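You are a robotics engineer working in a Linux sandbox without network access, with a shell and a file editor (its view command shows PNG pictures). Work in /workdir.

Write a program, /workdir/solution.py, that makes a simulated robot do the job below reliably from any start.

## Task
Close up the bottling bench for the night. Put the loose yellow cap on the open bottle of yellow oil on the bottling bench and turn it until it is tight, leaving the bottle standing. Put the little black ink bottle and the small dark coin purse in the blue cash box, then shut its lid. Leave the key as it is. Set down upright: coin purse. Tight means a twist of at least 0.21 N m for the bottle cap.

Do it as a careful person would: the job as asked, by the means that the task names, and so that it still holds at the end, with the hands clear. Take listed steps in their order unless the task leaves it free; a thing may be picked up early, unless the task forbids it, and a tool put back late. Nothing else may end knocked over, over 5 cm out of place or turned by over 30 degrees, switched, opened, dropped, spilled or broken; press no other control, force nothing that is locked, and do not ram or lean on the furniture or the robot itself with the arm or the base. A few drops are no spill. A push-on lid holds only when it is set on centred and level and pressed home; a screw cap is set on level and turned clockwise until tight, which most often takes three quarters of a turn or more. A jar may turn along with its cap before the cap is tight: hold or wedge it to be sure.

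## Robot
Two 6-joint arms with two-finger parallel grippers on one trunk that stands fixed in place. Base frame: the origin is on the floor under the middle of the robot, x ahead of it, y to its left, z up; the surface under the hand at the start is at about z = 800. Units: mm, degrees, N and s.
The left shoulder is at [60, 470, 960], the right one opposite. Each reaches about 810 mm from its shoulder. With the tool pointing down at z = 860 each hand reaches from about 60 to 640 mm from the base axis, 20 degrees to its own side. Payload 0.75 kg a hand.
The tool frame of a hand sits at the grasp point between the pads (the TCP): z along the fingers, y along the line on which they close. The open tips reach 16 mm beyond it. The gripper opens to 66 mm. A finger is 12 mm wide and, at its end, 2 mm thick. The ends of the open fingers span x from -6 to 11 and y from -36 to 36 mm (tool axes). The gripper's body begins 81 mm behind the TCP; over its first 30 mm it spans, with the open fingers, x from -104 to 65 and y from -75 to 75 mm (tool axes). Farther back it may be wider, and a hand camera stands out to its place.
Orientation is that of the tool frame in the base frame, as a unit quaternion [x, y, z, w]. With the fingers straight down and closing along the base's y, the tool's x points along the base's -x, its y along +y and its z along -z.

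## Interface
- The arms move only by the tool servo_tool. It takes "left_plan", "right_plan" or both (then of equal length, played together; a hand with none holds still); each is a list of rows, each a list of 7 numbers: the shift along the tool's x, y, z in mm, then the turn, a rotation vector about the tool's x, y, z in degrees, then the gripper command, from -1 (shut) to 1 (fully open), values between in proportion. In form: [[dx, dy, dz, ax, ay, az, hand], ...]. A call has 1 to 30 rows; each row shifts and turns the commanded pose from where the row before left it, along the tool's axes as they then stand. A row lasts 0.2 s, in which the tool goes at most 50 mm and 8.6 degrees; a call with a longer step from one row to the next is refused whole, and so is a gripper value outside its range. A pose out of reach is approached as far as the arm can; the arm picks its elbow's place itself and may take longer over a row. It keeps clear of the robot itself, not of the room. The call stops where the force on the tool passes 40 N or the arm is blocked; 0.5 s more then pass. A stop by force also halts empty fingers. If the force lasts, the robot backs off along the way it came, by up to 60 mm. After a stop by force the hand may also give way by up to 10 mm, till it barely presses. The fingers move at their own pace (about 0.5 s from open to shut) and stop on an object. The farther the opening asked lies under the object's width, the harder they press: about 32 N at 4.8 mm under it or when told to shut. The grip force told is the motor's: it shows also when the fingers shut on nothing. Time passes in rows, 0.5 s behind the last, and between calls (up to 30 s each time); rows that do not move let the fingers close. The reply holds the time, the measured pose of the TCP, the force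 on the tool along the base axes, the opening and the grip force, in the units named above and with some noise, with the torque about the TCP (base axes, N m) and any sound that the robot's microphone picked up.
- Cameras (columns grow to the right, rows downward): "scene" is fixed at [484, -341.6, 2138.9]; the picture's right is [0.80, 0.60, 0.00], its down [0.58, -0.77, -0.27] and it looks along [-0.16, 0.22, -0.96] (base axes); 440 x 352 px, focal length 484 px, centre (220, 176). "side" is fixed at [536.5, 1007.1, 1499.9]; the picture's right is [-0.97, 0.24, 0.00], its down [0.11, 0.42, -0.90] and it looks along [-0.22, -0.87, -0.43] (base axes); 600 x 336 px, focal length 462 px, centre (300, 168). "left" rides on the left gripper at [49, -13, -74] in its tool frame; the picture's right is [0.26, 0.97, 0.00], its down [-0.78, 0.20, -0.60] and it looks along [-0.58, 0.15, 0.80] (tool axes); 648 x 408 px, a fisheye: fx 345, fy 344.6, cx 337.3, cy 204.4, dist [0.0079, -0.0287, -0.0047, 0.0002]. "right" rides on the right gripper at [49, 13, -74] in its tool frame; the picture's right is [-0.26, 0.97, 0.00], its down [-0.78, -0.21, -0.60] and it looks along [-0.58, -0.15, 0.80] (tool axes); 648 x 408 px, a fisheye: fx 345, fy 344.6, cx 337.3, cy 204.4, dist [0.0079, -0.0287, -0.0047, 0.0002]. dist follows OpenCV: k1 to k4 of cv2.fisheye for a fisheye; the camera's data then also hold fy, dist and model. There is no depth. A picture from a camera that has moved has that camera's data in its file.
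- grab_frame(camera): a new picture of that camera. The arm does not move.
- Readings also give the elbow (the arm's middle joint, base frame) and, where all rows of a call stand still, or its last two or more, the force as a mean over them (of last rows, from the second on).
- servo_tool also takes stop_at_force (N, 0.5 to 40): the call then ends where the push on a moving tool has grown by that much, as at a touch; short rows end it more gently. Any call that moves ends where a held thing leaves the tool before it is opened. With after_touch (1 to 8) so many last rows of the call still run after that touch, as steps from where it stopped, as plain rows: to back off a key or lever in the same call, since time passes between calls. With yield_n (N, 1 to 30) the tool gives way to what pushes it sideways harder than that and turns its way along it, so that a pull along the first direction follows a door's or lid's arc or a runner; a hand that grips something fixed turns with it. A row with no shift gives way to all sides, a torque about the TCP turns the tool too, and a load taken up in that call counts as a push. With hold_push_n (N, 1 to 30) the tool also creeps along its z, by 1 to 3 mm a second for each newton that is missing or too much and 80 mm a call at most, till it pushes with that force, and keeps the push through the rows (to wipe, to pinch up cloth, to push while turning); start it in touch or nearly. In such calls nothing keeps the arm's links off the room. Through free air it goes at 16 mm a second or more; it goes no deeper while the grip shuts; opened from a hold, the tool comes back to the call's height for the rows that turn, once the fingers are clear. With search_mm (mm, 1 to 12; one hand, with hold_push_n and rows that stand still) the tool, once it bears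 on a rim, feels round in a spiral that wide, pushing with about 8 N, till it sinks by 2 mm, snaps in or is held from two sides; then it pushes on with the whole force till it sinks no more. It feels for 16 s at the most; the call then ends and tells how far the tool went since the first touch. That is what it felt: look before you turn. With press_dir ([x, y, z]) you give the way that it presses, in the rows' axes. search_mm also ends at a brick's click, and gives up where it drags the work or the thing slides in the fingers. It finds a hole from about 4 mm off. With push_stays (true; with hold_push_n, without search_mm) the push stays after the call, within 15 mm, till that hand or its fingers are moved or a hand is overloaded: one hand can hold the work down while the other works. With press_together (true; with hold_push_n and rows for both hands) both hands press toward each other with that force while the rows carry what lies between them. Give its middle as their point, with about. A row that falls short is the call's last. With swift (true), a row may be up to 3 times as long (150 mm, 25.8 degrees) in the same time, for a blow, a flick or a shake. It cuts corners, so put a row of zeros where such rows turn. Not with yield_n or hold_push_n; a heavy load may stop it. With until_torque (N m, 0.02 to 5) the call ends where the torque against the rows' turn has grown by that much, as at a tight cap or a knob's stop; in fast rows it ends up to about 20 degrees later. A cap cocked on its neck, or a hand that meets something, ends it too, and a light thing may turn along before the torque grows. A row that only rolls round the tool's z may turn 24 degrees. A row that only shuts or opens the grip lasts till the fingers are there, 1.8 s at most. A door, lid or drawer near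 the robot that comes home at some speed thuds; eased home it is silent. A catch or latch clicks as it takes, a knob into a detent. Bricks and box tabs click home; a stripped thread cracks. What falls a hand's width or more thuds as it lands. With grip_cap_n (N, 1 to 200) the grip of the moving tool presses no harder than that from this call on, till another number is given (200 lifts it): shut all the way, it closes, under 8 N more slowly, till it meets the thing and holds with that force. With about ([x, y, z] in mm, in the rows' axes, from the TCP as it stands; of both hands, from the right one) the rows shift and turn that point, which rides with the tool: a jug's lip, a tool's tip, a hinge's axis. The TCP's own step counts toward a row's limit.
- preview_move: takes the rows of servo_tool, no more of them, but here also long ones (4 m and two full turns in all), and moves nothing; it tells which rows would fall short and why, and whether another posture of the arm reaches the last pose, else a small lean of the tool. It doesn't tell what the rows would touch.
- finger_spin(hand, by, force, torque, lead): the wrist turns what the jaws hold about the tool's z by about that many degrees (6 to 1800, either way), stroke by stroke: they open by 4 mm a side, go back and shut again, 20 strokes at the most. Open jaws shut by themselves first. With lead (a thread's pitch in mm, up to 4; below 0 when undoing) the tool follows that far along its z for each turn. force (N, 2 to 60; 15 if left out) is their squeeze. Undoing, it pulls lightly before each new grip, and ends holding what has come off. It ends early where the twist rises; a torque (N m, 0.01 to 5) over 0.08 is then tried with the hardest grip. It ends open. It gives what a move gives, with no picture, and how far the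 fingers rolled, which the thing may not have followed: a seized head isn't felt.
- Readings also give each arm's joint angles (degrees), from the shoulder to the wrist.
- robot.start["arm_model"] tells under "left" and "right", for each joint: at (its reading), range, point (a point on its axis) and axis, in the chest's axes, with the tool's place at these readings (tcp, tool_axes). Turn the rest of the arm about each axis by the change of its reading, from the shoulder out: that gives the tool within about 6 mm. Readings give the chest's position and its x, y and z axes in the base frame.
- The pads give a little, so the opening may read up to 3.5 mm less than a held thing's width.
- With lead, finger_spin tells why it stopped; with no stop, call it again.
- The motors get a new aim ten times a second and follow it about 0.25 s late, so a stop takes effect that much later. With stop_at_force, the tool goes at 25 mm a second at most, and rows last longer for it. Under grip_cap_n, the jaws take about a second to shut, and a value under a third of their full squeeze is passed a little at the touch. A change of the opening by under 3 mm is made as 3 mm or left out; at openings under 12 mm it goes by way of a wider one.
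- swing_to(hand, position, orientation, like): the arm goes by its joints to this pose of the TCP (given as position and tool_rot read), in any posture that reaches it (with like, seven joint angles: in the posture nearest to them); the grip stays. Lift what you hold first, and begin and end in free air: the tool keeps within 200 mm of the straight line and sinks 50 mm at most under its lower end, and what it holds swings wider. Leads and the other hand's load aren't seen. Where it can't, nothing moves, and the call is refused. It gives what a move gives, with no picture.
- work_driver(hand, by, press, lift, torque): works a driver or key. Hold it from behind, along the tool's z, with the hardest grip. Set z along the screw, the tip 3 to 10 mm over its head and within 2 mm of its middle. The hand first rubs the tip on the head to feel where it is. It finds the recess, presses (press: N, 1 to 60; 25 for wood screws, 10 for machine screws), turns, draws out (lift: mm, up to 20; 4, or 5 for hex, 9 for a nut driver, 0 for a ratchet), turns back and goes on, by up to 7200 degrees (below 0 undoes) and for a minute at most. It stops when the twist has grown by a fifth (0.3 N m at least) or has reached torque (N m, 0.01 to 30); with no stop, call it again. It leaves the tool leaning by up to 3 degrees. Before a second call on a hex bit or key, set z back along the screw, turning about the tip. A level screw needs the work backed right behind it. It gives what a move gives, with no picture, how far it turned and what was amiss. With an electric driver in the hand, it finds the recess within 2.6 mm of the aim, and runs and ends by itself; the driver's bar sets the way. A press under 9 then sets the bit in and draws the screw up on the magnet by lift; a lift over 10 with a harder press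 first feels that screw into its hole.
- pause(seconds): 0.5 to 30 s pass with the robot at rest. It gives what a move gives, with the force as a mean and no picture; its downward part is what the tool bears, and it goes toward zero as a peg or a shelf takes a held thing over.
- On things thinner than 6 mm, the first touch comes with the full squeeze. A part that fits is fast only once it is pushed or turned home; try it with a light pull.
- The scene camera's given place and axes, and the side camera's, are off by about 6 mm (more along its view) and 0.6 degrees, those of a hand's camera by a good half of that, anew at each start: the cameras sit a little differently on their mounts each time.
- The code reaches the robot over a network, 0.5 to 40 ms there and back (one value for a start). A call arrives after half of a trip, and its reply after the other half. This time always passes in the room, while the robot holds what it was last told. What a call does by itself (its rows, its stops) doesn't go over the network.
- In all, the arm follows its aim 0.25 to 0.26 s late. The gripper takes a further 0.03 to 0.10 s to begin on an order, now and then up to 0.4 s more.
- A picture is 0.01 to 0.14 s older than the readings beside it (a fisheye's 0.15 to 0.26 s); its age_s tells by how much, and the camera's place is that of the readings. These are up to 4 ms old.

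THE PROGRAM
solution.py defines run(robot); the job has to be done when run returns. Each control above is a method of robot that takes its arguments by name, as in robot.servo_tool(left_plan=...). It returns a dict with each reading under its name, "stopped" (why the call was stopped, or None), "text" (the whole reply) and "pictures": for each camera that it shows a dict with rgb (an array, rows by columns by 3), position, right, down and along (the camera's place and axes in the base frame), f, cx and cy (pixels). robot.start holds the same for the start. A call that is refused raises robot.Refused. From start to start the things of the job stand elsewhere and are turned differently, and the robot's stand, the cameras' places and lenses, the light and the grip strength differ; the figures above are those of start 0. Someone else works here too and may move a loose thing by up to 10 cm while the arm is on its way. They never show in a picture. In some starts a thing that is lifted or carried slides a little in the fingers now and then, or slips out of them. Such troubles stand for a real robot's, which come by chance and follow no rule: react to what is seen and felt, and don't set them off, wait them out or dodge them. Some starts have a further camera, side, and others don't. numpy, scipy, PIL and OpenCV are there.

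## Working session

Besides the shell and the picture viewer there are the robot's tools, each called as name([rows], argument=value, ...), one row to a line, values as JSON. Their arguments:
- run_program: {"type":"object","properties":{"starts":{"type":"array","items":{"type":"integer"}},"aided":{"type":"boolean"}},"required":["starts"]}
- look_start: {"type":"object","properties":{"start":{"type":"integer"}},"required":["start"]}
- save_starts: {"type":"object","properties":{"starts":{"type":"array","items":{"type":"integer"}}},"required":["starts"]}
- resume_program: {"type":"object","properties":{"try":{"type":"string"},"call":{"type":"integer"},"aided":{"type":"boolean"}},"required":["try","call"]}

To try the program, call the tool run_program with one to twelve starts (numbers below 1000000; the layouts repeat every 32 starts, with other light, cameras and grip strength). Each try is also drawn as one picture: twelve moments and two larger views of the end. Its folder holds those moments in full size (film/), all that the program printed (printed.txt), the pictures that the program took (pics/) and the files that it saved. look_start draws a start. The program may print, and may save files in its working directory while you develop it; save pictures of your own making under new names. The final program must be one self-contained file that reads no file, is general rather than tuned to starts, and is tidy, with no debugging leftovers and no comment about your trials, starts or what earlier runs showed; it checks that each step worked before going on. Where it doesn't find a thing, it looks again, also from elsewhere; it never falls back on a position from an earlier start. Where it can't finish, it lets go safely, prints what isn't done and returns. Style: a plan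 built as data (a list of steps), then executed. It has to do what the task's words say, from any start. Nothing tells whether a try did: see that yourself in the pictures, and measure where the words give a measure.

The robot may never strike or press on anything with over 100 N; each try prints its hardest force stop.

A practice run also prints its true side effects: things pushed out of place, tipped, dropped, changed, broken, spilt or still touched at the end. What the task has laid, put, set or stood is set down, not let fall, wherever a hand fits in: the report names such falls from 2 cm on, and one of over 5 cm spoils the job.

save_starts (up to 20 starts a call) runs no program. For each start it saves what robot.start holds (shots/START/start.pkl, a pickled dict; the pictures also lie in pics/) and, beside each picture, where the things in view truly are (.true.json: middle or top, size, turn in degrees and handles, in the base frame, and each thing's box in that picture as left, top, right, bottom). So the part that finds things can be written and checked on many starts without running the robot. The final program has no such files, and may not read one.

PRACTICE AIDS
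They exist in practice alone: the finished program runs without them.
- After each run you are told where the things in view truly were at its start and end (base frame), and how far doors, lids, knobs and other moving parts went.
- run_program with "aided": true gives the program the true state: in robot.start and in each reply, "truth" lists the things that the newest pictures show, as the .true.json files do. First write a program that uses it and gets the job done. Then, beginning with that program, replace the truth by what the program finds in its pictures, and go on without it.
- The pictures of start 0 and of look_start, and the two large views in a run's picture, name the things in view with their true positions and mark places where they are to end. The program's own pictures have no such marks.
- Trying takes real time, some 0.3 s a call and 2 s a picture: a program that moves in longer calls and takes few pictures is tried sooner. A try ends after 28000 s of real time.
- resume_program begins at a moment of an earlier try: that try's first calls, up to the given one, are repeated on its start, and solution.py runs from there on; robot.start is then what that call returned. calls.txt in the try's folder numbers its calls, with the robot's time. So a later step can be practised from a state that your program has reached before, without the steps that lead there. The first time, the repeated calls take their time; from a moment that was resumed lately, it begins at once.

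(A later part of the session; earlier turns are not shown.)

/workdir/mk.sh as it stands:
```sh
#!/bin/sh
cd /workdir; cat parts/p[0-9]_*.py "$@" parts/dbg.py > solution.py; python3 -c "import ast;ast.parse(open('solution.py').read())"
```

```bash
cd /workdir && sed -n 900,1330p solution.py
```

```text
    size = np.ptp(np.vstack(thing.parts()), axis=0)[:2].max()
    guesses = [best_fill(views, thing, spot) for spot in colour_spots(views, thing, effort * (2 if size > 100 else 16))]
    guesses += [guess.twin() for guess in guesses if thing.lies() and not thing.mark]
    fits = [refine(views, guess, others, 5 + size / 10) for guess in guesses]
    taken = [solid for other in others for solid in other.solids()]
    return best_fit((each, score) for each, score in fits if not taken or distances(each.core(0.7), taken).min() >= 0)


def right_way_round(views, thing):
    """A thing, or its twin if the pictures show more of the mark on that."""
    def detail(each):
        grid, angle = each.pose.outward(each.mark[0]), each.mark[1]
        outward = grid.mean((0, 1)) - each.middle()
        return np.median([abs(np.diff(view.sample(view.bright, grid), 2, axis=0)).mean()
                          for view in views for ray in [view.place - each.middle()]
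                          if view.chain and view.is_free(view.project(np.vstack(grid))).all()
                          and outward @ ray > np.cos(np.radians(angle)) * norm(outward) * norm(ray)] or [PLAIN])

    return max(thing, thing.twin(), key=detail)


def find_neck(view, guess):
    """The middle of a bottle's mouth seen from above: the point about which the picture is most ringed."""
    image = np.dstack([2 * view.blue, view.bright])
    spokes = rings(*[(radius, 0) for radius in np.arange(8, 17, 0.3)], count=72).reshape(-1, 72, 3)

    def ringed(centre):
        steps = np.tanh(np.diff(view.sample(image, centre + spokes), axis=0) / 0.04)
        return ((steps * view.sample(view.free, centre + spokes)[1:, :, None]).mean(1) ** 2).sum()

    for step in (0.7, 0.1):
        guess = max(guess + lattice(*[np.arange(-9, 10) * step] * 2, [0]), key=ringed)
    return guess, ringed(guess)


# ---------------------------------------------------------------- arms

WIDE_OPEN = 66.0
CUBE = lattice(*[[-1, 0, 1]] * 3)
MARGIN = 22.0                           # room kept around the arm in free moves
TOUCH = 4.0                             # force beyond friction from which the tool counts as borne
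STIFFNESS = np.array([2500, 2300, 3200, np.inf, np.inf, np.inf])    # of the joints that press, in N mm a degree
# Balls (x, y, z, radius) that hold one finger, y counted from its pad, and the rest of the hand.
FINGER_BALLS = np.array([[3, 2, 12, 5.5], [2, 5, 2, 8.5], [-5, 9, -13, 10], [6, 9, -13, 10], [-10, 14, -33, 13],
                         [9, 14, -33, 13], [-10, 19, -58, 19], [10, 19, -58, 19]])
HAND_BALLS = np.array([[x, y, -96, 21] for x in (-14, 14) for y in (-58, -29, 0, 29, 58)]
                      + [[-85, 0, -110, 35], [-50, 0, -122, 25], [47, 0, -88, 28], [0, 0, -128, 38], [0, 0, -165, 33]])
# Balls on the forearm: share of the way from wrist to elbow, inward shift along the wrist's axis, radius.
FOREARM_BALLS = np.array([[share, 0, 30] for share in np.arange(0, 0.85, 0.08)] + [[0.27, 22, 28], [0.92, 0, 45]])


class Arm:
    """Moves one arm by its joint angles, clear of given solids, and knows what it holds."""

    def __init__(self, robot, side):
        self.robot, self.side, self.reply = robot, side, robot.start
        self.chain = Chain(robot.start, side)
        self.aim, self.opening = self.joints(), WIDE_OPEN
        self.play = np.zeros(6)     # where each joint stands in its band of friction, from -1 to 1
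        self.held = None            # the thing in the fingers, posed in the tool's frame
        self.random = np.random.default_rng(0)

    def reading(self, name):
        return np.array(self.reply[f"{self.side}_{name}"], float)

    def read_pose(self):
        return Pose(self.reading("position"), Rotation.from_quat(self.reading("tool_rot")).as_matrix())

    def joints(self):
        return self.chain.inverse(*self.read_pose())[0]

    def tool(self):
        return self.chain.true_tool(self.joints())

    def load(self):
        """The held thing, posed in the room."""
        return self.held.at(self.tool() @ self.held.pose)

    def levers(self):
        """For each joint, its torque per force on the tool."""
        axes, points = self.chain.forward(self.joints())[2:]
        return np.cross(axes, points[4] - points)

    def borne(self):
        """The upward force on the tool beyond friction, reckoned at the shoulder, where friction shows least."""
        lever, friction = self.levers()[1], (self.chain.softness(self.joints())[1] * STIFFNESS)[1]
        return lever @ self.reading("ft_force") / lever[2] - friction / abs(lever[2])

    def heading(self, point):
        return bearing(point - self.chain.shoulder)

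    def look(self):
        view = View(self.robot.grab_frame(camera=self.side)["pictures"][self.side])
        view.ride_on(self.chain, self.read_pose(), self.reading("grip_width"))
        return view

    def balls(self, joints, held, opening):
        """Centres and radii of balls that hold the arm and its load at these true joint angles; the hand's come first."""
        position, axes, joint_axes, points = self.chain.forward(joints)
        balls = [HAND_BALLS] + [(FINGER_BALLS + [0, opening / 2, 0, 0]) * [1, side, 1, 1] for side in (-1, 1)]
        if held:
            middle, *_, half, _ = held.bulk()[0]
            centres = held.pose.outward(middle + CUBE * (half - half.min()))
            balls.append(np.column_stack([centres, np.full(len(centres), half.min())]))
        balls = np.vstack(balls)
        forearm = points[4] + FOREARM_BALLS[:, :2] @ [points[2] - points[4], -np.sign(points[0, 1]) * joint_axes[4]]
        centres = np.vstack([position + balls[:, :3] @ axes.T, (points[1] + 2 * points[2]) / 3, forearm])
        return centres + self.chain.error[Chain.BASE], np.r_[balls[:, 3], 45, FOREARM_BALLS[:, 2]]

    def clearance(self, joints, solids, held, opening):
        """Least distance of the arm and its load from the solids, and of the hand's body from the bench."""
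        centres, radii = self.balls(joints, held, opening)
        return min((distances(centres, solids) - radii).min(), (centres[:, 2] - radii)[:len(HAND_BALLS)].min() - BENCH_Z - 4)

    def reach(self, pose):
        """The true joint angles for a pose, and how far it lies within the arm's reach and limits."""
        joints, spare = self.chain.inverse(pose.place - self.chain.error[Chain.BASE], pose.axes)
        motors = joints - self.chain.error[Chain.OFFSET]
        slack = min(*(motors - self.chain.limits[:, 0]), *(self.chain.limits[:, 1] - motors), motors[2] - 20, motors[4] - 12)
        return joints, min(2 * (spare - 4), 14 + spare / 4, 3 * (slack - 3))

    def room(self, pose, solids, held=None, opening=0.0):
        """The lesser of reach and clearance at a pose."""
        joints, spare = self.reach(pose)
        return min(spare, self.clearance(joints, solids, held, opening))

    def span(self, first, last):
        """A measure in mm of the way between two sets of joint angles."""
        marks = [Pose(*self.chain.forward(joints)[:2]).outward([[0, 0, 30], [-110, 0, -110], [0, 0, -200]])
                 for joints in (first, last)]
        return norm(marks[0] - marks[1]).mean() + 0.5 * abs(first - last).max()

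    def route(self, goal, solids):
        """A short, clear way from the present true joint angles to the goal's, with up to two stops between."""
        nodes, opening = [self.reach(self.tool())[0], goal], self.reading("grip_width")
        solids = np.array(solids + [block([200, -900, 0], [1000, 900, BENCH_Z + 15])])

        def tool(joints):
            return Pose(*self.chain.forward(joints)[:2])

        ends = [(tool(node).place, self.clearance(node, solids, self.held, opening)) for node in nodes]

        def is_clear(joints):
            place = tool(joints).place
            needed = min(MARGIN, *(room - 3 + 0.1 * norm(place - end) for end, room in ends))
            return self.clearance(joints, solids, self.held, opening) >= needed

        @functools.lru_cache(None)
        def length(edge):
            return self.span(*(nodes[k] for k in edge)) + 20

        @functools.lru_cache(None)
        def is_open(edge):
            return all(map(is_clear, self.random.permutation(np.linspace(*(nodes[k] for k in edge), int(length(edge) / 8)))))

        for batch in range(10):
            firsts = [k for k in range(2, len(nodes)) if is_open((0, k))]
            lasts = [k for k in range(2, len(nodes)) if is_open((k, 1))]
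            ways = [(0, 1)] + [tuple(dict.fromkeys((0, first, last, 1))) for first in firsts for last in lasts]
            for edges in sorted((list(zip(way, way[1:])) for way in ways), key=lambda edges: sum(map(length, edges))):
                if all(map(is_open, edges)):
                    return [(nodes[first], nodes[last]) for first, last in edges]
            for _ in range(150):
                share, size = np.clip(self.random.uniform(-0.4, 1.4), 0, 1), self.random.uniform(0.1, 1 + 0.15 * batch)
                pose = tool(nodes[0] + share * (goal - nodes[0]))
                outward = towards(self.heading(pose.place) - 90) * self.random.uniform(-10, 60)
                pose = pose.turned(size * (outward + self.random.normal(0, 12, 3)), pose.place)
                joints, spare = self.reach(pose.shifted(size * self.random.normal(150 * UP, 70)))
                if spare > 5 and tool(joints).place[0] > 230 and is_clear(joints):
                    nodes.append(joints)
        raise Failed(f"the {self.side} arm has no clear way")

    def follow(self, path, retries=2):
        """Send the motors' aim through these joint angles, one a row, and come to rest.

        With the elbow nearly straight, the joints' friction alone can read as the force limit; such a stop is retried.
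        """
        path = [*path, path[-1]]
        for first in range(0, len(path), 30):
            aims, joints = [self.aim] + path[first:first + 30], self.joints()
            poses = [Pose(*self.chain.forward(aim)[:2]) for aim in aims]
            steps = [before.inverse() @ after for before, after in zip(poses, poses[1:])]
            rows = [np.r_[step.place, rotvec(step.axes), 2 * self.opening / WIDE_OPEN - 1].tolist() for step in steps]
            try:
                self.reply, self.aim = self.robot.servo_tool(**{f"{self.side}_plan": rows}), aims[-1]
            except self.robot.Refused as refusal:
                raise Failed(str(refusal)) from refusal
            moved = self.joints() - joints
            sag, friction = self.chain.softness(joints)
            strain = (aims[-1] - aims[0] - moved) / friction
            self.play = np.clip(self.play + strain + 2 * (moved - np.clip(moved, -0.25, 0.25)), -1, 1)
            if self.reply["stopped"]:
                self.aim, self.play = self.joints(), -sag / friction
                if not retries or self.aim[2] > 55 or "force" not in self.reply["stopped"]:
                    raise Failed(self.reply["stopped"])
                rest = path[norm(path[:-1] - self.aim).argmin():-1]
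                return self.follow([*np.linspace(self.aim, rest[0], 5)[1:-1], *rest], retries - 1)
            if self.held and self.reading("grip_width") < 0.4 * self.held.width:
                lost, self.held = self.held, None
                raise Failed(f"the {lost.name} has left the fingers")

    def sweep(self, goal, pace=1.0):
        """Go straight to these joint angles, starting and ending softly."""
        way = np.linspace(self.joints(), goal, 9)
        poses = [Pose(*self.chain.forward(joints)[:2]) for joints in way]
        rows = 8 * max(max(norm(after.place - before.place) / 46, norm(rotvec(before.axes.T @ after.axes)) / 8)
                       for before, after in zip(poses, poses[1:])) / pace
        times = np.linspace(0, 1, int(rows) + 5)[1:-1]
        speeds = np.minimum(np.minimum(times, 1 - times) * (len(times) + 1) / 3, 1)
        sense = np.tanh((goal - way[0]) / 0.3)
        first, last = (joints + sag + sense * friction
                       for joints in way[::8] for sag, friction in [self.chain.softness(joints)])
        self.follow([(self.aim + first) / 2, *(first + np.outer(np.cumsum(speeds) / speeds.sum(), last - first))])

    def step(self, goal):
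        """Shift each motor's aim by what its joint lacks to these angles, and by most of its play if it turns back."""
        lack = np.clip(goal - self.joints(), -8, 8)
        slack = (np.sign(lack) - self.play) * self.chain.softness(goal)[1] * np.clip(abs(lack) - 0.1, 0, 0.8)
        self.ease_to(self.aim + slack + lack, self.aim + slack)

    def ease_to(self, aim, first=None):
        """Bring the motors' aim a short way, through a first one if given."""
        first = self.aim if first is None else first
        self.follow(np.linspace(first, aim, 3 + int(abs(aim - first) @ [1, 1, 0.7, 0.5, 0.5, 0.5] / 4))[1:])

    def move_to(self, pose, solids):
        """Go to a pose around the solids: in sweeps where there is room, else in small steps."""
        (goal, spare), opening = self.reach(pose), self.reading("grip_width")
        if spare < 0 or self.clearance(goal, solids, self.held, opening) < -3:
            raise Failed(f"the {self.side} arm has no room at {np.round(pose.place)}")
        for first, last in self.route(goal, solids):
            way = np.linspace(first, last, int(self.span(first, last) / 8) + 2)[1:]
            for tight, run in itertools.groupby(way, lambda joints: self.clearance(joints, solids, self.held, opening) < 16):
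                motors = [joints - self.chain.offsets(joints) for joints in run]
                for angles in motors if tight else []:
                    self.step(angles)
                if not tight:
                    self.sweep(motors[-1], 0.6 if self.held else 1.0)

    def nudge(self, pose):
        """One step toward a pose, but not down against what bears the tool; gives what the tool then lacks."""
        rise = max(self.tool().place[2] - pose.place[2], 0) if self.borne() > TOUCH else 0
        self.step(self.chain.motor_angles(*pose.shifted(UP * rise)))
        return pose.place - self.tool().place

    def settle(self, pose, within):
        """Work against the joints' friction till the tool is this near a pose, or just clear of what bears it there."""
        goal = pose
        for _ in range(12):
            if self.borne() > TOUCH:
                self.relax()
                goal = pose.shifted(UP * max(self.tool().place[2] + 1 - pose.place[2], 0))
            if norm((goal.place - self.tool().place) * [1, 1, 0.5]) > within:
                self.nudge(goal)
        gap = norm(pose.place - self.tool().place)
        if gap > within + 4.5:
            raise Failed(f"the {self.side} hand stays {gap:.0f} mm off its aim")

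    def glide(self, goal, step=7.0):
        """Go along a line in steps, each of which makes up for what the last one lacked."""
        start = self.tool()
        count = int(max(norm(goal.place - start.place) / step, norm(rotvec(start.axes.T @ goal.axes)) / 4)) + 1
        for share in np.linspace(0, 1, count + 1)[1:]:
            if norm(self.nudge(start.toward(goal, share))) > step + 9:
                raise Failed(f"something holds the {self.side} hand back")

    def lower(self, pose, depth):
        """Go down through a pose till the tool is borne or this far below it; gives its height over the pose."""
        for height in np.arange(self.tool().place[2] - pose.place[2] - 1.5, -depth - 1, -1.5):
            if -self.nudge(pose.shifted(UP * height))[2] > 8 or self.borne() > TOUCH:
                break
        self.relax()
        return self.tool().place[2] - pose.place[2]

    def relax(self):
        """Stay in place, pressing on nothing."""
        self.ease_to(self.joints() + self.chain.softness(self.joints())[0])
        self.play[:] = 0

    def push(self, force, gain):
        """The change of aim that goes this share of the way to pressing straight down with a force."""
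        return gain * self.levers() @ (self.reading("ft_force") - UP * force) / STIFFNESS

    def grip(self, opening):
        self.opening = min(opening, WIDE_OPEN)
        self.follow([self.aim])


# ---------------------------------------------------------------- the job

HOVER = 45.0            # how far over a grasp the hand begins and ends
SPARE_OPENING = 14.0    # how much wider than a thing the fingers are opened
LEAST_ROOM = 2.0        # clearance under which a grasp is not tried
FOUND = 0.34            # score from which a search counts as a find
STROKE = 280.0          # how far the wrist turns the cap with one grip
RESISTS = 0.14          # torque reading from which the cap is near its seat
TIGHT = 0.21            # twist of a tight cap
# Where the left hand looks over the bench from, as x, y, z and yaw; the right hand's round is the mirror image.
ROUND = [(270, 430, 1150, 0), (350, 300, 1110, 40), (470, 320, 1110, 0), (420, 400, 1110, -70), (350, 300, 1110, -70),
         (330, 220, 1130, -10), (260, 160, 1130, 15), (255, 290, 1140, -35)]
PARK = (250, 500, 1160, 0)

# Where a thing may be put: a function from values to its pose and their bounds; then functions from that pose
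# to further rooms and a cost, and to the poses by which the thing gets there; and the kind of thing it may touch.
Target = namedtuple("Target", "pose bounds rate way touches",
                    defaults=(lambda pose: ([], 0.0), lambda pose: [pose.shifted(UP * HOVER), pose], None))


class NoRoom(Failed):
    """No pose of the hand was found that is in reach and clear of things."""


def optimise(rate, bounds, failure, least=LEAST_ROOM):
    """The values within bounds for which rate, which gives a list of rooms and a cost, is best."""
    def penalty(values):
        rooms, cost = rate(values)
        return (np.maximum(MARGIN - np.array(rooms), 0) ** 2).sum() / 15 + cost

    found = []
    for seed, enough in enumerate((12, 8, least)):
        found.append(differential_evolution(penalty, bounds, strategy="rand1bin", maxiter=12 * len(bounds), popsize=8, tol=0,
                                            atol=0.1, mutation=(0.3, 0.8), seed=seed, polish=False).x)
        values = min(found, key=penalty)
        if min(rate(values)[0]) >= enough:
            return values
    raise NoRoom(failure)


class Things(dict):
    """The things whose places are known, by kind."""

    def __missing__(self, kind):
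        raise Failed(f"the {kind.name} is not to be seen")


class Job:
    """The robot, what it knows of the bench, and the steps of the job."""

    def __init__(self, robot):
        self.robot, self.arms = robot, [Arm(robot, "right"), Arm(robot, "left")]
        self.map, self.things = None, Things()
        self.bottle_home = None     # where the bottle stood, if it had to be fetched
        self.torques = []           # the torque readings while the cap was turned
        self.in_doubt = False       # whether things may have changed since they were last seen

    # ---- looking

    def holder(self, kind):
        return next((arm for arm in self.arms if type(arm.held) is kind), None)

    def arm_for(self, kind):
        return self.holder(kind) or min(self.arms, key=lambda arm: norm(self.things[kind].middle() - arm.chain.shoulder))

    def others(self, *kinds):
        return [thing for kind, thing in self.things.items() if kind not in kinds and not self.holder(kind)]

    def solids(self, *without):
        platform = block([-300, -900, 0], [195, 900, BENCH_Z + 45])
        return [platform] + [solid for thing in self.others(*without) for solid in thing.solids()]

    def visit(self, arm, x, y, z, yaw):
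        side = np.sign(arm.chain.shoulder[1])
        arm.move_to(hand_pose(np.array([x, side * y, z]), side * yaw), self.solids())

    def park(self, but=None):
        for arm in self.arms:
            if arm is not but and norm(abs(arm.tool().place) - PARK[:3]) > 40:
                self.visit(arm, *PARK)

    def scene(self):
        self.park()
        view = View(self.robot.grab_frame(camera="scene")["pictures"]["scene"])
        if self.map:
            view.place, view.axes = self.map.scene.place, self.map.scene.axes
        return view

    def round(self, arm):
        """Pictures from a round over the bench, whose stops differ a little each time."""
        views = []
        arm.grip(0 if arm.held else WIDE_OPEN)
        for stop in ROUND:
            self.visit(arm, *(stop + arm.random.uniform([-15, -5, 0, -15], [5, 15, 10, 15])))
            views.append(arm.look().without(arm.load().parts() if arm.held else []))
        self.park()
        return views

    def find(self, views, kind):
        """Look for a thing where it was, then over the whole bench, standing or fallen.

        One that is seen nowhere is forgotten, unless it was in the box, which hides much.
        """
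        known, others = self.things.get(kind), self.others(kind)
        box = next((other for other in others if type(other) is CashBox), None)
        stowed = known and box and box.holds(known)
        if stowed and box.state < 45:
            return
        guesses = [known] if known else []
        if known and kind is CashBox:
            guesses += [known.at(state=0), known.at(state=known.WIDE_OPEN)]
        if kind is Cap and Bottle in self.things:
            guesses.append(self.things[Bottle].seated_cap())
        thing, score = best_fit(refine(views, guess, others, 8) for guess in guesses)
        if score < FOUND:
            rests, effort = (kind.rests, 3) if self.in_doubt else ([UPRIGHT], 1)
            thing, score = best_fit(search(views, kind(Pose(np.zeros(3), rest)).rested(), others, effort) for rest in rests)
        if score >= FOUND:
            if self.in_doubt and thing.mark and (thing.lies() or kind is Cap):
                thing = right_way_round(views_of(thing, views, others), thing)
            self.things[kind] = thing.rested(BENCH_Z + box.FLOOR) if box and box.holds(thing) else thing
        elif known and not stowed:
            del self.things[kind]

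    def look_around(self):
        """Find all things anew, and calibrate the arms on the way if that is still to do."""
        views = [self.scene()]
        bench = self.map or BenchMap(views[0], [arm.chain for arm in self.arms])
        for arm in self.arms:
            views += self.round(arm)
            if not self.map and not bench.calibrate(views[-len(ROUND):]):
                for each in self.arms:
                    each.chain.error[:] = 0
                raise Failed(f"the {arm.side} hand's pictures of the bench do not agree")
        self.map = bench
        for kind in (CashBox, Bottle, Cap, CappedBottle, Purse, Ink):
            if not self.holder(kind):
                self.find(views, kind)

    def confirm(self, kind, *views):
        """A thing's place as pictures show it, which has to be close to where it was."""
        known = self.things[kind]
        thing, score = refine(views, known, self.others(kind), 8)
```

```bash
cd /workdir && sed -n 1330,1820p solution.py
```

```text
        thing, score = refine(views, known, self.others(kind), 8)
        if score < 0.06 or norm(thing.pose.place - known.pose.place) > 12:
            raise Failed(f"the {kind.name} is not seen where it should be")
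        return thing

    def look_closely(self, arm, kind, learn=False):
        """A thing's place as the hand right over it sees it; the clear bottle shows too poorly from there."""
        if kind is Bottle:
            return self.things[kind]
        view = arm.look()
        if learn:
            self.map.learn(view)
        return self.confirm(kind, view)

    def measure_load(self, arm):
        """See how the held thing sits in the fingers; a large slide has to fit clearly better than a small one."""
        view, tool, load = arm.look(), arm.tool(), arm.load()
        height = np.ptp(np.vstack(load.parts())[:, 2])

        def fit(slide, pivoting, reaches, credit=0.0):
            thing, support = fit_outline([view], load.at(load.pose.shifted(-UP * slide * height)),
                                         [4, 0.7, 4, 0.5, pivoting, 0.5, 0], reaches, tool.axes)
            return support + likeness([view], thing) + credit, support, thing

        fits = [fit(0, 0.5, (2, 1.5, 1), 0.15), fit(0, load.pivoting, (8, 5, 3, 1.5, 1))]
        fits += [fit(slide, load.pivoting, (3, 2, 1.5, 1)) for slide in (0.1, 0.2, 0.3, 0.4, 0.5)]
        _, support, thing = max(fits, key=lambda each: each[0])
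        if support > 0.42:
            arm.held = thing.at(tool.inverse() @ thing.pose)

    # ---- places and grasps

    def in_box(self, kind, reserved=None):
        """The cash box's floor as a target, less some balls that are to stay free."""
        box = self.things[CashBox]

        def rate(pose):
            return [] if reserved is None else [(distances(reserved[0], kind(pose).solids()) - reserved[1]).min()], 0.0

        return Target(lambda x, y, yaw: box.pose @ standing(x, y, box.FLOOR, yaw),
                      [(-105, 105), (-65, 50), (-200, 200)], rate)

    def on_neck(self):
        """The bottle's mouth as a target for the cap.

        The cap fits more closely than the arm can aim. So it comes down tilted, with its low edge beside the neck,
        is drawn against the neck, which centres the two, and only then is levelled.
        """
        mouth = self.things[Bottle].pose.outward(UP * Bottle.HEIGHT)
        out = towards(self.arm_for(Cap).heading(mouth))

        def way(level):
            tilted = level.turned(20 * np.cross(out, UP), mouth)
            return [tilted.shifted(by * out + up * UP) for by, up in ((-4, HOVER), (-4, 14), (-4, 1.5), (2.5, 1.5))] + [
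                level.shifted(2 * out - 3 * UP)]

        return Target(lambda yaw: standing(*mouth, yaw), [(-200, 200)], way=way, touches=Bottle)

    def on_bench(self, kind, near, more_rooms=lambda pose: []):
        """Bare wood as a target, close to a pose."""
        bare, (place, axes) = self.map.bare_wood(self.things[kind].middle()), kind(near).rested().pose

        def rate(pose):
            return [bare(pose.place) - 20, *more_rooms(pose)], 0.1 * norm(pose.place - place) + norm(pose.axes - axes)[0]

        return Target(lambda x, y, yaw: Pose(np.array([x, y, place[2]]), rot(UP * yaw) @ axes),
                      [(250, 650), (-600, 600), (-200, 200)], rate)

    def aside(self, kind, falls=None):
        """Free bench in easy reach as a target, for a thing so many falls from standing, or as it last rested."""
        shoulder = self.arm_for(kind).chain.shoulder
        axes = rot(UP * 180 * (shoulder[1] < 0)) @ kind.rests[self.things[kind].falls() if falls is None else falls]
        return self.on_bench(kind, Pose(shoulder * [1, 0.85, 1] + [340, 0, 0], axes))

    @staticmethod
    def rate_placing(arm, held, target, values, solids):
        goal = target.pose(*values)
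        (rooms, cost), (first, *_, last) = target.rate(goal), target.way(goal)
        return rooms + [arm.room(pose @ held.pose.inverse(), solids, held, held.width + SPARE_OPENING)
                        for pose in (first, last)], cost

    def plan_placing(self, arm, target):
        """The best pose for the held thing within a target."""
        solids = np.array(self.solids(target.touches))
        return target.pose(*optimise(lambda values: self.rate_placing(arm, arm.held, target, values, solids),
                                     target.bounds, f"no room to put the {arm.held.name} down", 0))

    def plan_grasp(self, kind, target):
        """A grasp with room both where a thing is and within a target: the tool, the thing as held, and its pose there.

        Upright, narrow, central and deep grasps are preferred.
        """
        arm, thing = self.arm_for(kind), self.things[kind]
        solids, around_target = np.array(self.solids(kind)), np.array(self.solids(kind, target.touches))
        middle = thing.middle()

        def rate(values):
            tool, held = thing.gripped(arm.heading(middle), *values[:4])
            rooms, cost = self.rate_placing(arm, held, target, values[4:], around_target)
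            rooms += [arm.room(tool.shifted(UP * lift), solids, None, held.width + SPARE_OPENING) for lift in (0, HOVER)]
            offset = tool.outward(PINCH) - middle
            return rooms, cost + 0.1 * (abs(values[1]) + held.width) + 0.3 * (norm(offset[:2]) + offset[2])

        bounds = [(-170, 170), (-55, 42), (-thing.grip_span, thing.grip_span), thing.grip_heights] + target.bounds
        values = optimise(rate, bounds, f"no room to take the {thing.name}")
        return *thing.gripped(arm.heading(middle), *values[:4]), target.pose(*values[4:])

    # ---- handling

    def pick(self, kind, target, lift=HOVER):
        """Take a thing in a way that suits a target, looking twice on the way down; gives the arm that holds it."""
        arm = self.arm_for(kind)
        if type(arm.held) is kind:
            return arm
        if arm.held:
            self.empty_hands()
        pose, held, _ = self.plan_grasp(kind, target)
        self.things[kind], grasp = self.things[kind].at(pose @ held.pose), held.pose.inverse()
        self.park(but=arm)
        arm.grip(held.width + SPARE_OPENING)
        arm.move_to(pose.shifted(UP * HOVER), self.solids())
        self.things[kind] = self.look_closely(arm, kind, learn=True)
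        pose = self.things[kind].pose @ grasp
        arm.settle(pose.shifted(UP * HOVER), 4)
        arm.glide(pose.shifted(UP * 6))
        arm.glide(pose, 3.5)
        thing = self.look_closely(arm, kind)
        arm.settle(thing.pose @ grasp, 1.2)
        arm.grip(0)
        width = arm.reading("grip_width")
        if not 0.72 < width / held.width < 1.15:
            raise Failed(f"the fingers shut to {width:.0f} mm, so not on the {thing.name}")
        held = held.at(arm.tool().inverse() @ thing.pose)
        arm.held = held.at(held.pose.shifted([0, -held.pose.outward(grasp.outward(PINCH))[1], 0]))
        arm.glide(arm.tool().shifted(UP * lift))
        return arm

    def carry(self, arm, target):
        """Bring the held thing over its best place within a target; gives its pose there."""
        self.measure_load(arm)
        goal = self.plan_placing(arm, target)
        arm.move_to(target.way(goal)[0] @ arm.held.pose.inverse(), self.solids())
        self.measure_load(arm)
        return goal

    def let_go(self, arm):
        thing, arm.held = arm.load(), None
        self.things[type(thing)] = thing
        above = arm.tool().shifted(UP * HOVER)
        arm.grip(thing.width + SPARE_OPENING)
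        arm.glide(above, 5)

    def set_down(self, arm, goal):
        """Lower the held thing till it stands, let go, and see that it is there."""
        kind, pose = type(arm.held), goal @ arm.held.pose.inverse()
        arm.glide(pose.shifted(UP * 12))
        height = arm.lower(pose, 15)
        if height > 18:
            raise Failed(f"the {kind.name} was held up {height:.0f} mm over its place")
        self.let_go(arm)
        self.things[kind] = self.things[kind].at(goal)
        self.things[kind] = self.look_closely(arm, kind)

    def move(self, kind, target):
        arm = self.pick(kind, target)
        self.set_down(arm, self.carry(arm, target))

    def bring(self, kind, target):
        """Move a thing to a target; by way of free bench, where it is taken anew, if no grasp has room at both ends."""
        try:
            self.move(kind, target)
        except NoRoom:
            self.move(kind, self.aside(kind))
            self.move(kind, target)

    def stand_up(self, kind):
        """If a thing has fallen, undo its falls one by one, on free bench, where the hand has room to lean."""
        for falls in reversed(range(self.things[kind].falls())):
            self.bring(kind, self.aside(kind, falls))

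    def shift_bottle(self, target):
        """Take the bottle by its top, and bring it straight to a target, close over the bench."""
        arm = self.pick(Bottle, target, 14)
        self.set_down(arm, self.plan_placing(arm, target))
        self.things[Bottle] = self.confirm(Bottle, *self.round(arm))

    def swing_lid(self, angle):
        """Take the lid's rim between the open fingers and ease it to an angle, so that it never falls freely."""
        box = self.things[CashBox]
        angles, low = np.linspace(box.state, max(angle, 11), 4), min(box.state, angle)
        solids = [np.array(self.solids(CashBox) + box.at(state=now + 3).solids()) for now in angles]

        def fork(now, flip, along, *turns):
            """The tool in the lid's frame, with the rim on its lower finger's pad, 20 mm behind the tip."""
            inward, dip = (np.interp(now, [low, max(box.state, angle)], pair) for pair in (turns[:2], turns[2:]))
            side = 1 if flip > 0 else -1
            rim = np.array([np.clip(along, -125, 125), max(abs(along) - 125, 0) - 171, 0])
            axes = hand_pose(rim, inward, 90 - dip).axes @ rot(UP * 90 * side)
            return Pose(rim - axes @ [2, -side * WIDE_OPEN / 2, -4], axes)

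        def tool(now, values):
            return box.pose @ box.at(state=now).hinge() @ fork(now, *values)

        def rate(values):
            arm, rooms = self.arms[int(values[0])], []
            for now, each in zip(angles, solids):
                rooms.append(arm.room(tool(now, values[1:]), each, None, WIDE_OPEN) + 8)
                tips = fork(now, *values[1:]).outward(lattice([2], [-33, 33], [16]))
                rooms += [2 * min(125 - abs(x), 171 + y) - 8 for x, y, z in tips if now > 55 or z < tips[:, 2].mean()]
            rooms.append(90 - abs(np.diff([arm.reach(tool(now, values[1:]))[0] for now in angles], axis=0)).max())
            for end in (0, -1):
                pose = tool(angles[end], values[1:])
                rooms.append(arm.room(pose.shifted(-55 * pose.axes[:, 2]), solids[end], None, WIDE_OPEN))
            return rooms, 0.0

        choice, *values = optimise(rate, [(0, 1.99), (-1, 1), (-175, 175), (-20, 200), (-20, 200), (-20, 45), (-35, 35)],
                                   "no room to take the lid")
        arm, first = self.arms[int(choice)], tool(box.state - 4, values)
        self.park(but=arm)
        arm.grip(WIDE_OPEN)
        arm.move_to(first.shifted(-55 * first.axes[:, 2]), self.solids())
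        arm.glide(first)
        for now in np.linspace(box.state - 4, angle, int(abs(box.state - angle) / 2.5) + 2)[1:]:
            if norm(arm.nudge(tool(now, values))) > 16:
                raise Failed(f"the lid does not go past {now:.0f} degrees")
        return arm, tool(angle, values)

    def check_lid(self, angle):
        """Look at the lid from both sides and from above."""
        self.things[CashBox], views = self.things[CashBox].at(state=angle), []
        for arm in self.arms:
            self.park(but=arm)
            self.visit(arm, 400, 330, 1100, -90)
            views.append(arm.look())
            self.map.learn(views[-1])
        self.things[CashBox] = box = self.confirm(CashBox, self.scene(), *views)
        if abs(box.state - angle) > 5:
            raise Failed(f"the lid stands at {box.state:.0f} degrees")

    def sight_neck(self, arm):
        """Look straight down into the bottle's mouth, and correct its place by that."""
        bottle, solids = self.things[Bottle], self.solids()
        mouth, eye = bottle.pose.outward(UP * (Bottle.HEIGHT - 4)), self.map.eye(arm.chain)
        yaw, = optimise(lambda values: ([arm.room(hand_pose(mouth + UP * 145, values[0], -12, eye), solids, arm.held) - 5],
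                                        0.01 * abs(wrap(values[0] - bearing(-arm.tool().axes[:, 0])))),
                        [(-200, 200)], "no room to look into the bottle")
        pose = hand_pose(mouth + UP * 145, yaw, -12, eye)
        arm.move_to(pose, solids)
        arm.settle(pose, 2)
        found, score = find_neck(arm.look().without(arm.load().parts()), mouth)
        if score < 2:
            raise Failed("the bottle's mouth is not seen where it should be")
        self.things[Bottle] = bottle.at(bottle.pose.shifted(found - mouth))

    def sight_cap(self, arm):
        """Look at the cap on the bottle from close above, and correct the places of both by that."""
        cap, support = fit_outline([arm.look()], self.things[Cap], [6, 6, 4, 0, 0, 0, 0], (8, 4, 2, 1))
        if support < 0.6:
            raise Failed("the cap is not seen where it was set")
        bottle = self.things[Bottle]
        self.things[Cap], self.things[Bottle] = cap, bottle.at(Pose(cap.pose.place, bottle.pose.axes)).rested()

    def grip_cap(self, arm, turn):
        """Take the cap on the bottle from straight above, with the wrist turned so far from its middle."""
        def pose():
            cap = self.things[Cap]
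            return hand_pose(cap.pose.outward(UP * 18), arm.heading(cap.pose.place) + turn)

        arm.grip(Cap.width + SPARE_OPENING)
        arm.move_to(pose().shifted(UP * 32), self.solids(Bottle))
        for height in (14, 0):
            self.sight_cap(arm)
            arm.glide(pose().shifted(UP * height), 4)
        arm.settle(pose(), 0.8)
        arm.grip(0)
        if abs(arm.reading("grip_width") + 1.5 - Cap.width) > 4:
            raise Failed("the fingers did not shut on the cap")

    def twist_reached(self):
        """The greatest torque that was read for a while, less that of the free turn, which holds the wrist's friction."""
        torques = np.array(self.torques)
        return np.convolve(torques, np.ones(4) / 4).max() - np.median(torques[torques < RESISTS])

    def twist(self, arm):
        """Turn the gripped cap clockwise by one stroke.

        The bottle is pressed to the bench so that it does not turn along. With the joints' friction on top of
        that, the reading may touch the force limit; the press is then built up again.
        """
        end, torques = arm.aim[5] + STROKE, self.torques
        torques.append(0.0)
        for force in (5, 10, 14):
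            arm.ease_to(arm.aim + arm.push(force, 0.6))
        for _ in range(50):
            force, gain, turn = (27, 0.4, 3) if torques[-1] > RESISTS else (16, 0.25, 10)
            step = arm.push(force, gain) + np.eye(6)[5] * turn
            with contextlib.suppress(Failed):
                arm.follow([arm.aim + step / 2, arm.aim + step], retries=0)
                torques.append(arm.reading("ft_torque")[2])
            if (self.twist_reached() > TIGHT + 0.045 or min(torques[-12:]) > RESISTS or arm.aim[5] > end
                    or arm.tool().place[2] < BENCH_Z + Bottle.HEIGHT):
                break
        arm.relax()

    def recover(self):
        """After a mishap: raise the hands, put down what they hold and see how things stand."""
        for arm in self.arms:
            with contextlib.suppress(Failed):
                arm.relax()
                if type(arm.held) is Bottle:
                    self.set_down(arm, arm.load().rested().pose)
            with contextlib.suppress(Failed):
                tool = arm.tool()
                rise = BENCH_Z + 300 - tool.place[2]
                if rise > 30:
                    if not arm.held:
                        arm.grip(arm.opening or arm.reading("grip_width") + SPARE_OPENING)
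                    arm.move_to(tool.shifted(0.1 * (arm.chain.shoulder - tool.place) + UP * 0.9 * rise), self.solids())
        with contextlib.suppress(Failed):
            self.empty_hands()
        self.look_around()

    def empty_hands(self):
        for arm in self.arms:
            if arm.held:
                self.move(type(arm.held), self.aside(type(arm.held)))
        self.park()

    # ---- the steps

    def survey(self):
        if not self.map:
            self.look_around()
        for kind in (CashBox, Bottle, Cap, Purse, Ink):
            self.arm_for(kind)

    def fetch_bottle(self):
        """Bring the bottle nearer if the hand cannot stand upright over it."""
        arm, bottle = self.arm_for(Bottle), self.things[Bottle]

        def rooms(pose):
            over = hand_pose(pose.outward(UP * (Bottle.HEIGHT + 50)), arm.heading(pose.place))
            way = np.vstack(np.linspace(bottle.pose.place, pose.place, 6)[2:] + lattice([0], [0], [10, 90, 170])[:, None])
            return [arm.chain.inverse(*over)[1] - 14, distances(way, self.solids(Bottle)).min() - 30,
                    (norm(pose.place - self.things[Cap].pose.place) - 55) / 2]

        if rooms(bottle.pose)[0] < 0:
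            self.bottle_home = self.bottle_home or bottle.pose
            self.shift_bottle(self.on_bench(Bottle, bottle.pose, rooms))

    def seat_cap(self):
        """Lower the cap till it sinks over the bottle's neck."""
        if not self.holder(Cap) and self.things[Bottle].holds(self.things[Cap]):
            return
        self.stand_up(Cap)
        arm = self.pick(Cap, self.on_neck())
        for _ in range(3):
            self.sight_neck(arm)
            target = self.on_neck()
            goal = self.carry(arm, target)
            for pose in target.way(goal)[1:]:
                arm.glide(pose @ arm.held.pose.inverse(), 4)
                arm.settle(pose @ arm.held.pose.inverse(), 1.5)
            if arm.lower(goal @ arm.held.pose.inverse(), 18) < -13:
                raise Failed("the cap does not come to rest on the bottle")
            self.measure_load(arm)
            cap = arm.load().pose
            if cap.place[2] < goal.place[2] - 4 and norm((cap.place - goal.place)[:2]) < 8 and tilt(cap.axes) < 12:
                self.let_go(arm)
                return
            arm.glide(arm.tool().shifted(UP * 25), 4)
        raise Failed("the cap stays on the rim of the bottle's mouth")

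    def tighten_cap(self):
        """Turn the cap stroke by stroke; one that is only just tight gets another stroke."""
        arm = self.arm_for(Bottle)
        self.things[Cap] = Cap(standing(*self.things[Cap].pose.place))
        for margin in (0.03, 0.03, 0.02, 0.01, 0):
            self.grip_cap(arm, STROKE / 2)
            self.twist(arm)
            above = arm.tool().shifted(UP * 32)
            arm.grip(Cap.width + SPARE_OPENING)
            arm.glide(above, 5)
            self.sight_cap(arm)
            if sum(torque < RESISTS for torque in self.torques) < 8:
                raise Failed("the cap jams at once, as a cocked one does")
            if self.twist_reached() > TIGHT + margin:
                print(f"The cap is tight, at {self.twist_reached():.2f} N m.")
                self.things[Bottle].grip_heights = Bottle.BY_THE_CAP
                return
        raise Failed("the cap does not get tight")

    def return_bottle(self):
        """Put the bottle back if it was fetched from far; its cap counts as part of it from here on."""
        if self.bottle_home and norm(self.things[Bottle].pose.place - self.bottle_home.place) > 38:
            if Cap in self.things and self.things[Bottle].holds(self.things[Cap]):
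                del self.things[Cap]
            self.shift_bottle(Target(lambda yaw: standing(*self.bottle_home.place, yaw), [(-10, 25)]))

    def open_lid(self):
        """Lay the lid right back if it stands between the stowing arm and the box."""
        box = self.things[CashBox]
        opened = box.at(state=box.WIDE_OPEN).solids()

        def gap(kind):
            return distances(self.things[kind].pose.place + lattice([0], [0], [60, 140, 220]), opened).min()

        if box.state < 90 and box.pose.inward(self.arm_for(Ink).chain.shoulder)[1] > 0 and gap(Bottle) > 55:
            for kind in (Ink, Purse):
                if gap(kind) < 40:
                    self.move(kind, self.aside(kind))
            arm, pose = self.swing_lid(box.WIDE_OPEN - 4)
            arm.glide(pose.shifted(-55 * pose.axes[:, 2]))
            self.check_lid(box.WIDE_OPEN)

    def stow(self, kind, following=None):
        """Stand a thing in the box, leaving the hand room for the one that follows.

        The ink may stay lying in the box if it has fallen where the hand has no room.
        """
        def inside():
            return not self.holder(kind) and self.things[CashBox].holds(self.things[kind])

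        try:
            self.stand_up(kind)
        except NoRoom:
            if kind is not Ink or not inside():
                raise
        if inside():
            return
        reserved = None
        with contextlib.suppress(Failed):
            if following:
                _, held, goal = self.plan_grasp(following, self.in_box(following))
                arm = self.arm_for(following)
                reserved = arm.balls(arm.reach(goal @ held.pose.inverse())[0], held, held.width + SPARE_OPENING)
        self.bring(kind, self.in_box(kind, reserved))

    def shut_lid(self):
        if self.things[CashBox].state > 15:
            arm, pose = self.swing_lid(8)
            tip = pose.outward(lattice([2], [-37, 37], [16]))[:, 2].min()
            pose = pose.shifted(UP * (BENCH_Z + 60 - tip))
            arm.glide(pose, 3)
            arm.glide(pose.shifted(-36 * towards(bearing(pose.axes[:, 2]))), 3)
            arm.glide(arm.tool().shifted(UP * HOVER))
        self.check_lid(0)
# ---------------------------------------------------------------- the plan

# A step needs the results of some earlier ones; those do nothing while their result still holds.
Step = namedtuple("Step", "name action arguments needs", defaults=((), ()))
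SURVEY = Step("find the things", Job.survey)
FETCH = Step("bring the bottle in reach", Job.fetch_bottle)
SEAT = Step("set the cap on", Job.seat_cap, needs=[FETCH])
TIGHTEN = Step("tighten the cap", Job.tighten_cap, needs=[SEAT])
RETURN = Step("put the bottle back", Job.return_bottle)
CLEAR = Step("clear the way into the box", Job.open_lid)
INK = Step("stow the ink", Job.stow, (Ink, Purse))
PURSE = Step("stow the purse", Job.stow, (Purse,))
SHUT = Step("shut the lid", Job.shut_lid, needs=[INK, PURSE])
LEAVE = Step("draw the hands back", Job.empty_hands)
PLAN = [SURVEY, FETCH, SEAT, TIGHTEN, RETURN, CLEAR, INK, PURSE, SHUT, LEAVE]
ATTEMPTS = 5
MISHAPS = (Failed, ValueError, cv2.error)   # a fit that breaks down on odd pictures counts as a mishap too


def carry_out(job, step):
    """Try a step, and after each mishap look around and try again; tells whether it worked."""
    for _ in range(ATTEMPTS):
        try:
            if job.in_doubt:
                job.recover()
                for earlier in step.needs:
                    earlier.action(job, *earlier.arguments)
            job.in_doubt = False
            step.action(job, *step.arguments)
            return True
        except MISHAPS as mishap:
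            job.in_doubt = True
            print(f"Trying to {step.name}: {mishap}.")
    return False


def run(robot):
    job, undone = Job(robot), []
    for step in PLAN:
        if any(earlier in undone for earlier in step.needs) or not carry_out(job, step):
            undone.append(step)
            carry_out(job, LEAVE)
    print("Not done: " + "; ".join(step.name for step in undone) + "." if undone else "The bench is closed up.")
```

```bash
cd /workdir && printf '\n\n' >> parts/p6_job.py && cat parts/dbg.py && ./mk.sh && ls
```

```text
# ================= development logging
import pickle, time, sys, traceback, builtins, os
np.set_printoptions(suppress=True,linewidth=200)
def log(*a):
    with open('log.txt','a') as f: builtins.print(*[np.round(x,2) if isinstance(x,(np.ndarray,float,np.floating)) else x for x in a],file=f)
def print(*a): builtins.print(*a); log('##',*a)
JL=[]; PICS=[]; TRUTH={}; NCALL=[0]; JOB=[None]
def _note(r):
    out=[]
    for t in r.get('truth') or []:
        if t['name'] in('oil bottle','bottle cap','ink bottle','coin purse','cash box','cash box lid','cash box key') and 'centre' in t and not(t['name']=='bottle cap' and t['centre'][1]>300):
            v=[t['now']] if 'now' in t else [int(x) for x in t['centre']+[t['yaw'],t['tilt']]]
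            if TRUTH.get(t['name'])!=v: TRUTH[t['name']]=v; out.append(t['name'].replace('bottle','').replace('cash box ','').strip()+str(v).replace(',',''))
    return ' '.join(out)
def _wrap(cls,name,after):
    f=getattr(cls,name) if cls else globals()[name]
    @functools.wraps(f)
    def g(*a,**k):
        r=None
        try: r=f(*a,**k); return r
        finally: after(r,*a)
    setattr(cls,name,g) if cls else globals().__setitem__(name,g)
def _where(): return '/'.join([f.name for f in traceback.extract_stack() if f.filename==_where.__code__.co_filename and f.name not in('g','_where','_follow','_look','_fit','run','step','nudge','ease_to','<lambda>','<genexpr>','<module>','main')][-2:])
def _follow(r,a,path,*_):
    JL.append((a.side,_where(),a.aim.copy(),a.joints(),a.held and a.held.name,a.reading('ft_force'),a.reading('ft_torque'))); p=a.tool(); ex=[l for l in a.reply['text'].split('\n') if not l.startswith(('left_','right_','clock','chest','right joints','left joints','stops so far'))]
    lag=a.read_pose().place-a.chain.forward(a.aim)[0]
    log(NCALL[0],a.side[0],_where(),np.round(p.place,1),'lag',np.int32(np.round(lag)),'J6',round(a.joints()[5]),'F',np.int32(np.round(a.reading('ft_force'))),'Tz',a.reading('ft_torque')[2],'w',a.reading('grip_width'),_note(a.reply),*ex)
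_wrap(Arm,'follow',_follow)
def _pack(v): return v if isinstance(v,dict) else {k:(np.uint8(x) if k=='rgb' else x) for k,x in v.__dict__.items() if k not in('red','blue','bright','cold','texture','covered')}
def _look(v,*a):
    if v is not None:
        v.n=len(PICS); v.tag=_where(); PICS.append(v)
        for k,w in enumerate(PICS[:-1]):
            if not isinstance(w,dict) and JOB[0] and JOB[0].map and w not in JOB[0].map.views: PICS[k]=_pack(w)
_wrap(Arm,'look',_look); _wrap(Job,'scene',_look)
FITS=[]
def _fit(r,views,thing,*a):
    if r and len(views)==1 and 'search' not in [f.name for f in traceback.extract_stack()]:
        t=r[0]; FITS.append((views[0].n,t.name,t.parts(),r[1])); log('  fit',views[0].n,_where(),t.name,np.round(t.pose.place,1),'d',np.round(t.middle()-thing.middle(),1),'yaw',round(bearing(t.pose.axes[:,0])),'tilt',round(tilt(t.pose.axes),1),'state',round(t.state,1),'sup',r[1])
_wrap(None,'fit_outline',_fit)
_wrap(None,'refine',lambda r,*a:r and 'search' not in [f.name for f in traceback.extract_stack()] and log('  refine',r[0].name,r[0].pose.place,r[0].state,r[1]))
_wrap(None,'search',lambda r,*a:r and r[0] and log('  search',r[0].name,r[0].pose.place,round(bearing(r[0].pose.axes[:,0])),round(tilt(r[0].pose.axes)),r[0].state,r[1]))
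_wrap(None,'find_neck',lambda r,v,g:r and log('  neck',v.n,r[0],'d',r[0]-g,r[1],'cam',v.place-r[0]))
_wrap(None,'optimise',lambda r,rate,b,f,*a:log('  opt',f[11:],r,*([] if r is None else [np.round(rate(r)[0])])))
_wrap(BenchMap,'calibrate',lambda r,m,V:log('  cal',r,m.agreement(m.links),V[0].chain.error))
_wrap(Job,'__init__',lambda r,j,robot:(JOB.__setitem__(0,j),log(_note(robot.start))))
_wrap(Job,'measure_load',lambda r,j,a:a.held and log('  held',a.held.middle(),a.held.pose.axes[:,2]*57.3))
class _Pk(pickle.Pickler):
    def persistent_id(self,o):
        if isinstance(o,type) and globals().get(o.__name__) is o and o.__module__==__name__: return o.__name__
        if isinstance(o,_Counted): return 'robot'
class _Un(pickle.Unpickler):
    def persistent_load(self,n): return ROBOT[0] if n=='robot' else globals()[n]
def _vget(v): return {k:(cv2.imencode('.png',np.uint8(np.round(x*127+127)))[1] if k in('texture','covered') else x) for k,x in v.__dict__.items() if k not in('rgb','red','blue','bright','cold','free')} if SAVING else v.__dict__
View.__getstate__=_vget; SAVING=[]; ROBOT=[None]
def save_state(j):
    SAVING.append(1); _Pk(open(f'state{NCALL[0]}.pkl','wb')).dump(j); SAVING.clear(); log('  saved',NCALL[0])
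def load_state(run,n):
    j=_Un(open(f'/workdir/runs/{run}/state{n}.pkl','rb')).load(); NCALL[0]=n; JOB[0]=j
    for v in j.map.views: v.texture,v.covered=[np.float32(x) if x.dtype!=np.uint8 else np.float32(cv2.imdecode(x,0))/127-1 for x in(v.texture,v.covered)]
    return j
class _Counted:
    def __init__(s,r): s._r=r; s.start=r.start; s.Refused=r.Refused
    def __getattr__(s,n):
        def f(**k): NCALL[0]+=1; return getattr(s._r,n)(**k)
        return f
def _stepped(name):
    f=getattr(Job,name)
    def g(j,*a):
        if j.map: save_state(j)
        log('STEP',name,*[x.name for x in a],_note(j.robot.start) if not TRUTH else ''); return f(j,*a)
    return g
_new={}
for _s in PLAN: _new[_s.name]=_s._replace(action=_stepped(_s.action.__name__),needs=[_new[n.name] for n in _s.needs])
PLAN=list(_new.values())
_run=run
def run(robot):
    t0=time.process_time(); robot=ROBOT[0]=_Counted(robot)
    try: _run(robot)
    except Exception: log(traceback.format_exc()); raise
    finally:
        log('cpu',time.process_time()-t0)
        pickle.dump(dict(views=[{k:(tuple(x) if k=='mount' and x else x) for k,x in _pack(v).items() if k!='chain'} for v in PICS],fits=FITS,joints=JL,start={k:v for k,v in robot.start.items() if k!='pictures'}),open('data.pkl','wb'))
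def aim_at(run,call,side):
    L=[int(l.split()[0]) for l in open(f'/workdir/runs/{run}/log.txt') if l.split()[1:2] in(['l'],['r'])]; J=pickle.load(open(f'/workdir/runs/{run}/data.pkl','rb'))['joints']
    return [j[2] for n,j in zip(L,J) if n<=call and j[0]==side][-1]
bf.sh
colors.py
dev.py
e1.py
e2.py
ed.py
final.sh
fitfinger.py
fitk.py
lg.sh
lst.py
mk.sh
mkres.py
mont.py
nk.sh
o1.txt
o14.txt
o15.txt
o2.txt
old
parts
pics
rr.pkl
runs
sf.py
shots
showlog.py
sl.sh
solution.py
start0
t1.py
t10.py
t11.py
t12.py
t13.py
t14.py
t15.py
t16.py
t17.py
t2.py
t20.py
t21.py
t22.py
t23.py
t24.py
t25.py
t26.py
t27.py
t28.py
t29.py
t3.py
t30.py
t31.py
t32.py
t33.py
t34.py
t35.py
t36.py
t37.py
t38.py
t39.py
t4.py
t40.py
t41.py
t42.py
t43.py
t44.py
t45.py
t46.py
t47.py
t48.py
t49.py
t5.py
t50.py
t51.py
t52.py
t6.py
t7.py
t8.py
t9.py
tcal.py
tdims.py
tk.py
tmask.py
tshape.py
v
vis0.py
vis1.py
```

run_program(starts=[5026])

```text
start 5026: the program ran to its end; ended at 698 s after 496 calls; force stops 0; side effects: none; picture: runs/049_start5026/film.png
truly, at the start (base frame, mm): oil bottle middle [287.0, -323.0, 912.0], turned -159.0 degrees; coin purse middle [400.0, 275.0, 832.0], turned -99.0 degrees; cash box top [371.0, -20.0, 804.0], turned -80.0 degrees; ink bottle middle [450.0, 180.0, 824.0], turned -90.0 degrees; cash box lid middle [456.0, -5.0, 945.0], turned to 76.0 degrees (shut 0.0, open 105.0); cash box key middle [285.0, -40.0, 830.0], turned to 90.0 degrees (shut 0.0, open 90.0); cash box middle [371.0, -20.0, 829.0], turned -80.0 degrees; lid middle [450.0, 180.0, 845.0], turned -90.0 degrees; bottle cap middle [370.0, -350.0, 807.0], turned -90.0 degrees; clear key middle [542.0, 16.0, 817.0], slid to -0.0 (shut 0.0, open 2.0); kitchen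 scale tare button middle [551.0, 112.0, 819.0], slid to -0.0 (shut 0.0, open 2.0); 0 key middle [541.0, -8.0, 817.0], slid to -0.0 (shut 0.0, open 2.0); equals key middle [541.0, -32.0, 817.0], slid to -0.0 (shut 0.0, open 2.0); 1 key middle [565.0, 16.0, 817.0], slid to -0.0 (shut 0.0, open 2.0); plus key middle [541.0, -56.0, 817.0], slid to -0.0 (shut 0.0, open 2.0); 2 key middle [565.0, -8.0, 817.0], slid to -0.0 (shut 0.0, open 2.0)
truly, at the end (base frame, mm): oil bottle middle [283.0, -325.0, 912.0], turned 111.0 degrees; coin purse middle [345.0, 27.0, 836.0], turned 8.0 degrees; cash box top [371.0, -20.0, 804.0], turned -80.0 degrees; ink bottle middle [376.0, -55.0, 828.0], turned 45.0 degrees; cash box lid middle [370.0, -20.0, 877.0], turned to -0.0 degrees (shut 0.0, open 105.0); bottle cap middle [283.0, -325.0, 1020.0], turned 72.0 degrees; bottle cap middle [590.0, 370.0, 1020.0], turned 30.0 degrees; empty bottle middle [590.0, 370.0, 912.0], turned 30.0 degrees
truly, parts that move: cash box lid turns from 0 (shut) to 105 (open) degrees: 76 at the start, -0 to 76 on the way, -0 at the end; cash box key turns from 0 (shut) to 90 (open) degrees: 90 at the start, 90 to 90 on the way, 90 at the end; clear key slides from 0 (shut) to 2 (open) mm: -0 at the start, -0 to -0 on the way, -0 at the end; kitchen scale tare button slides from 0 (shut) to 2 (open) mm: -0 at the start, -0 to -0 on the way, -0 at the end; 0 key slides from 0 (shut) to 2 (open) mm: -0 at the start, -0 to -0 on the way, -0 at the end; equals key slides from 0 (shut) to 2 (open) mm: -0 at the start, -0 to -0 on the way, -0 at the end; 1 key slides from 0 (shut) to 2 (open) mm: -0 at the start, -0 to -0 on the way, -0 at the end; plus key slides from 0 (shut) to 2 (open) mm: -0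 at the start, -0 to -0 on the way, -0 at the end
The cap is tight, at 0.24 N m.
The bench is closed up.
```

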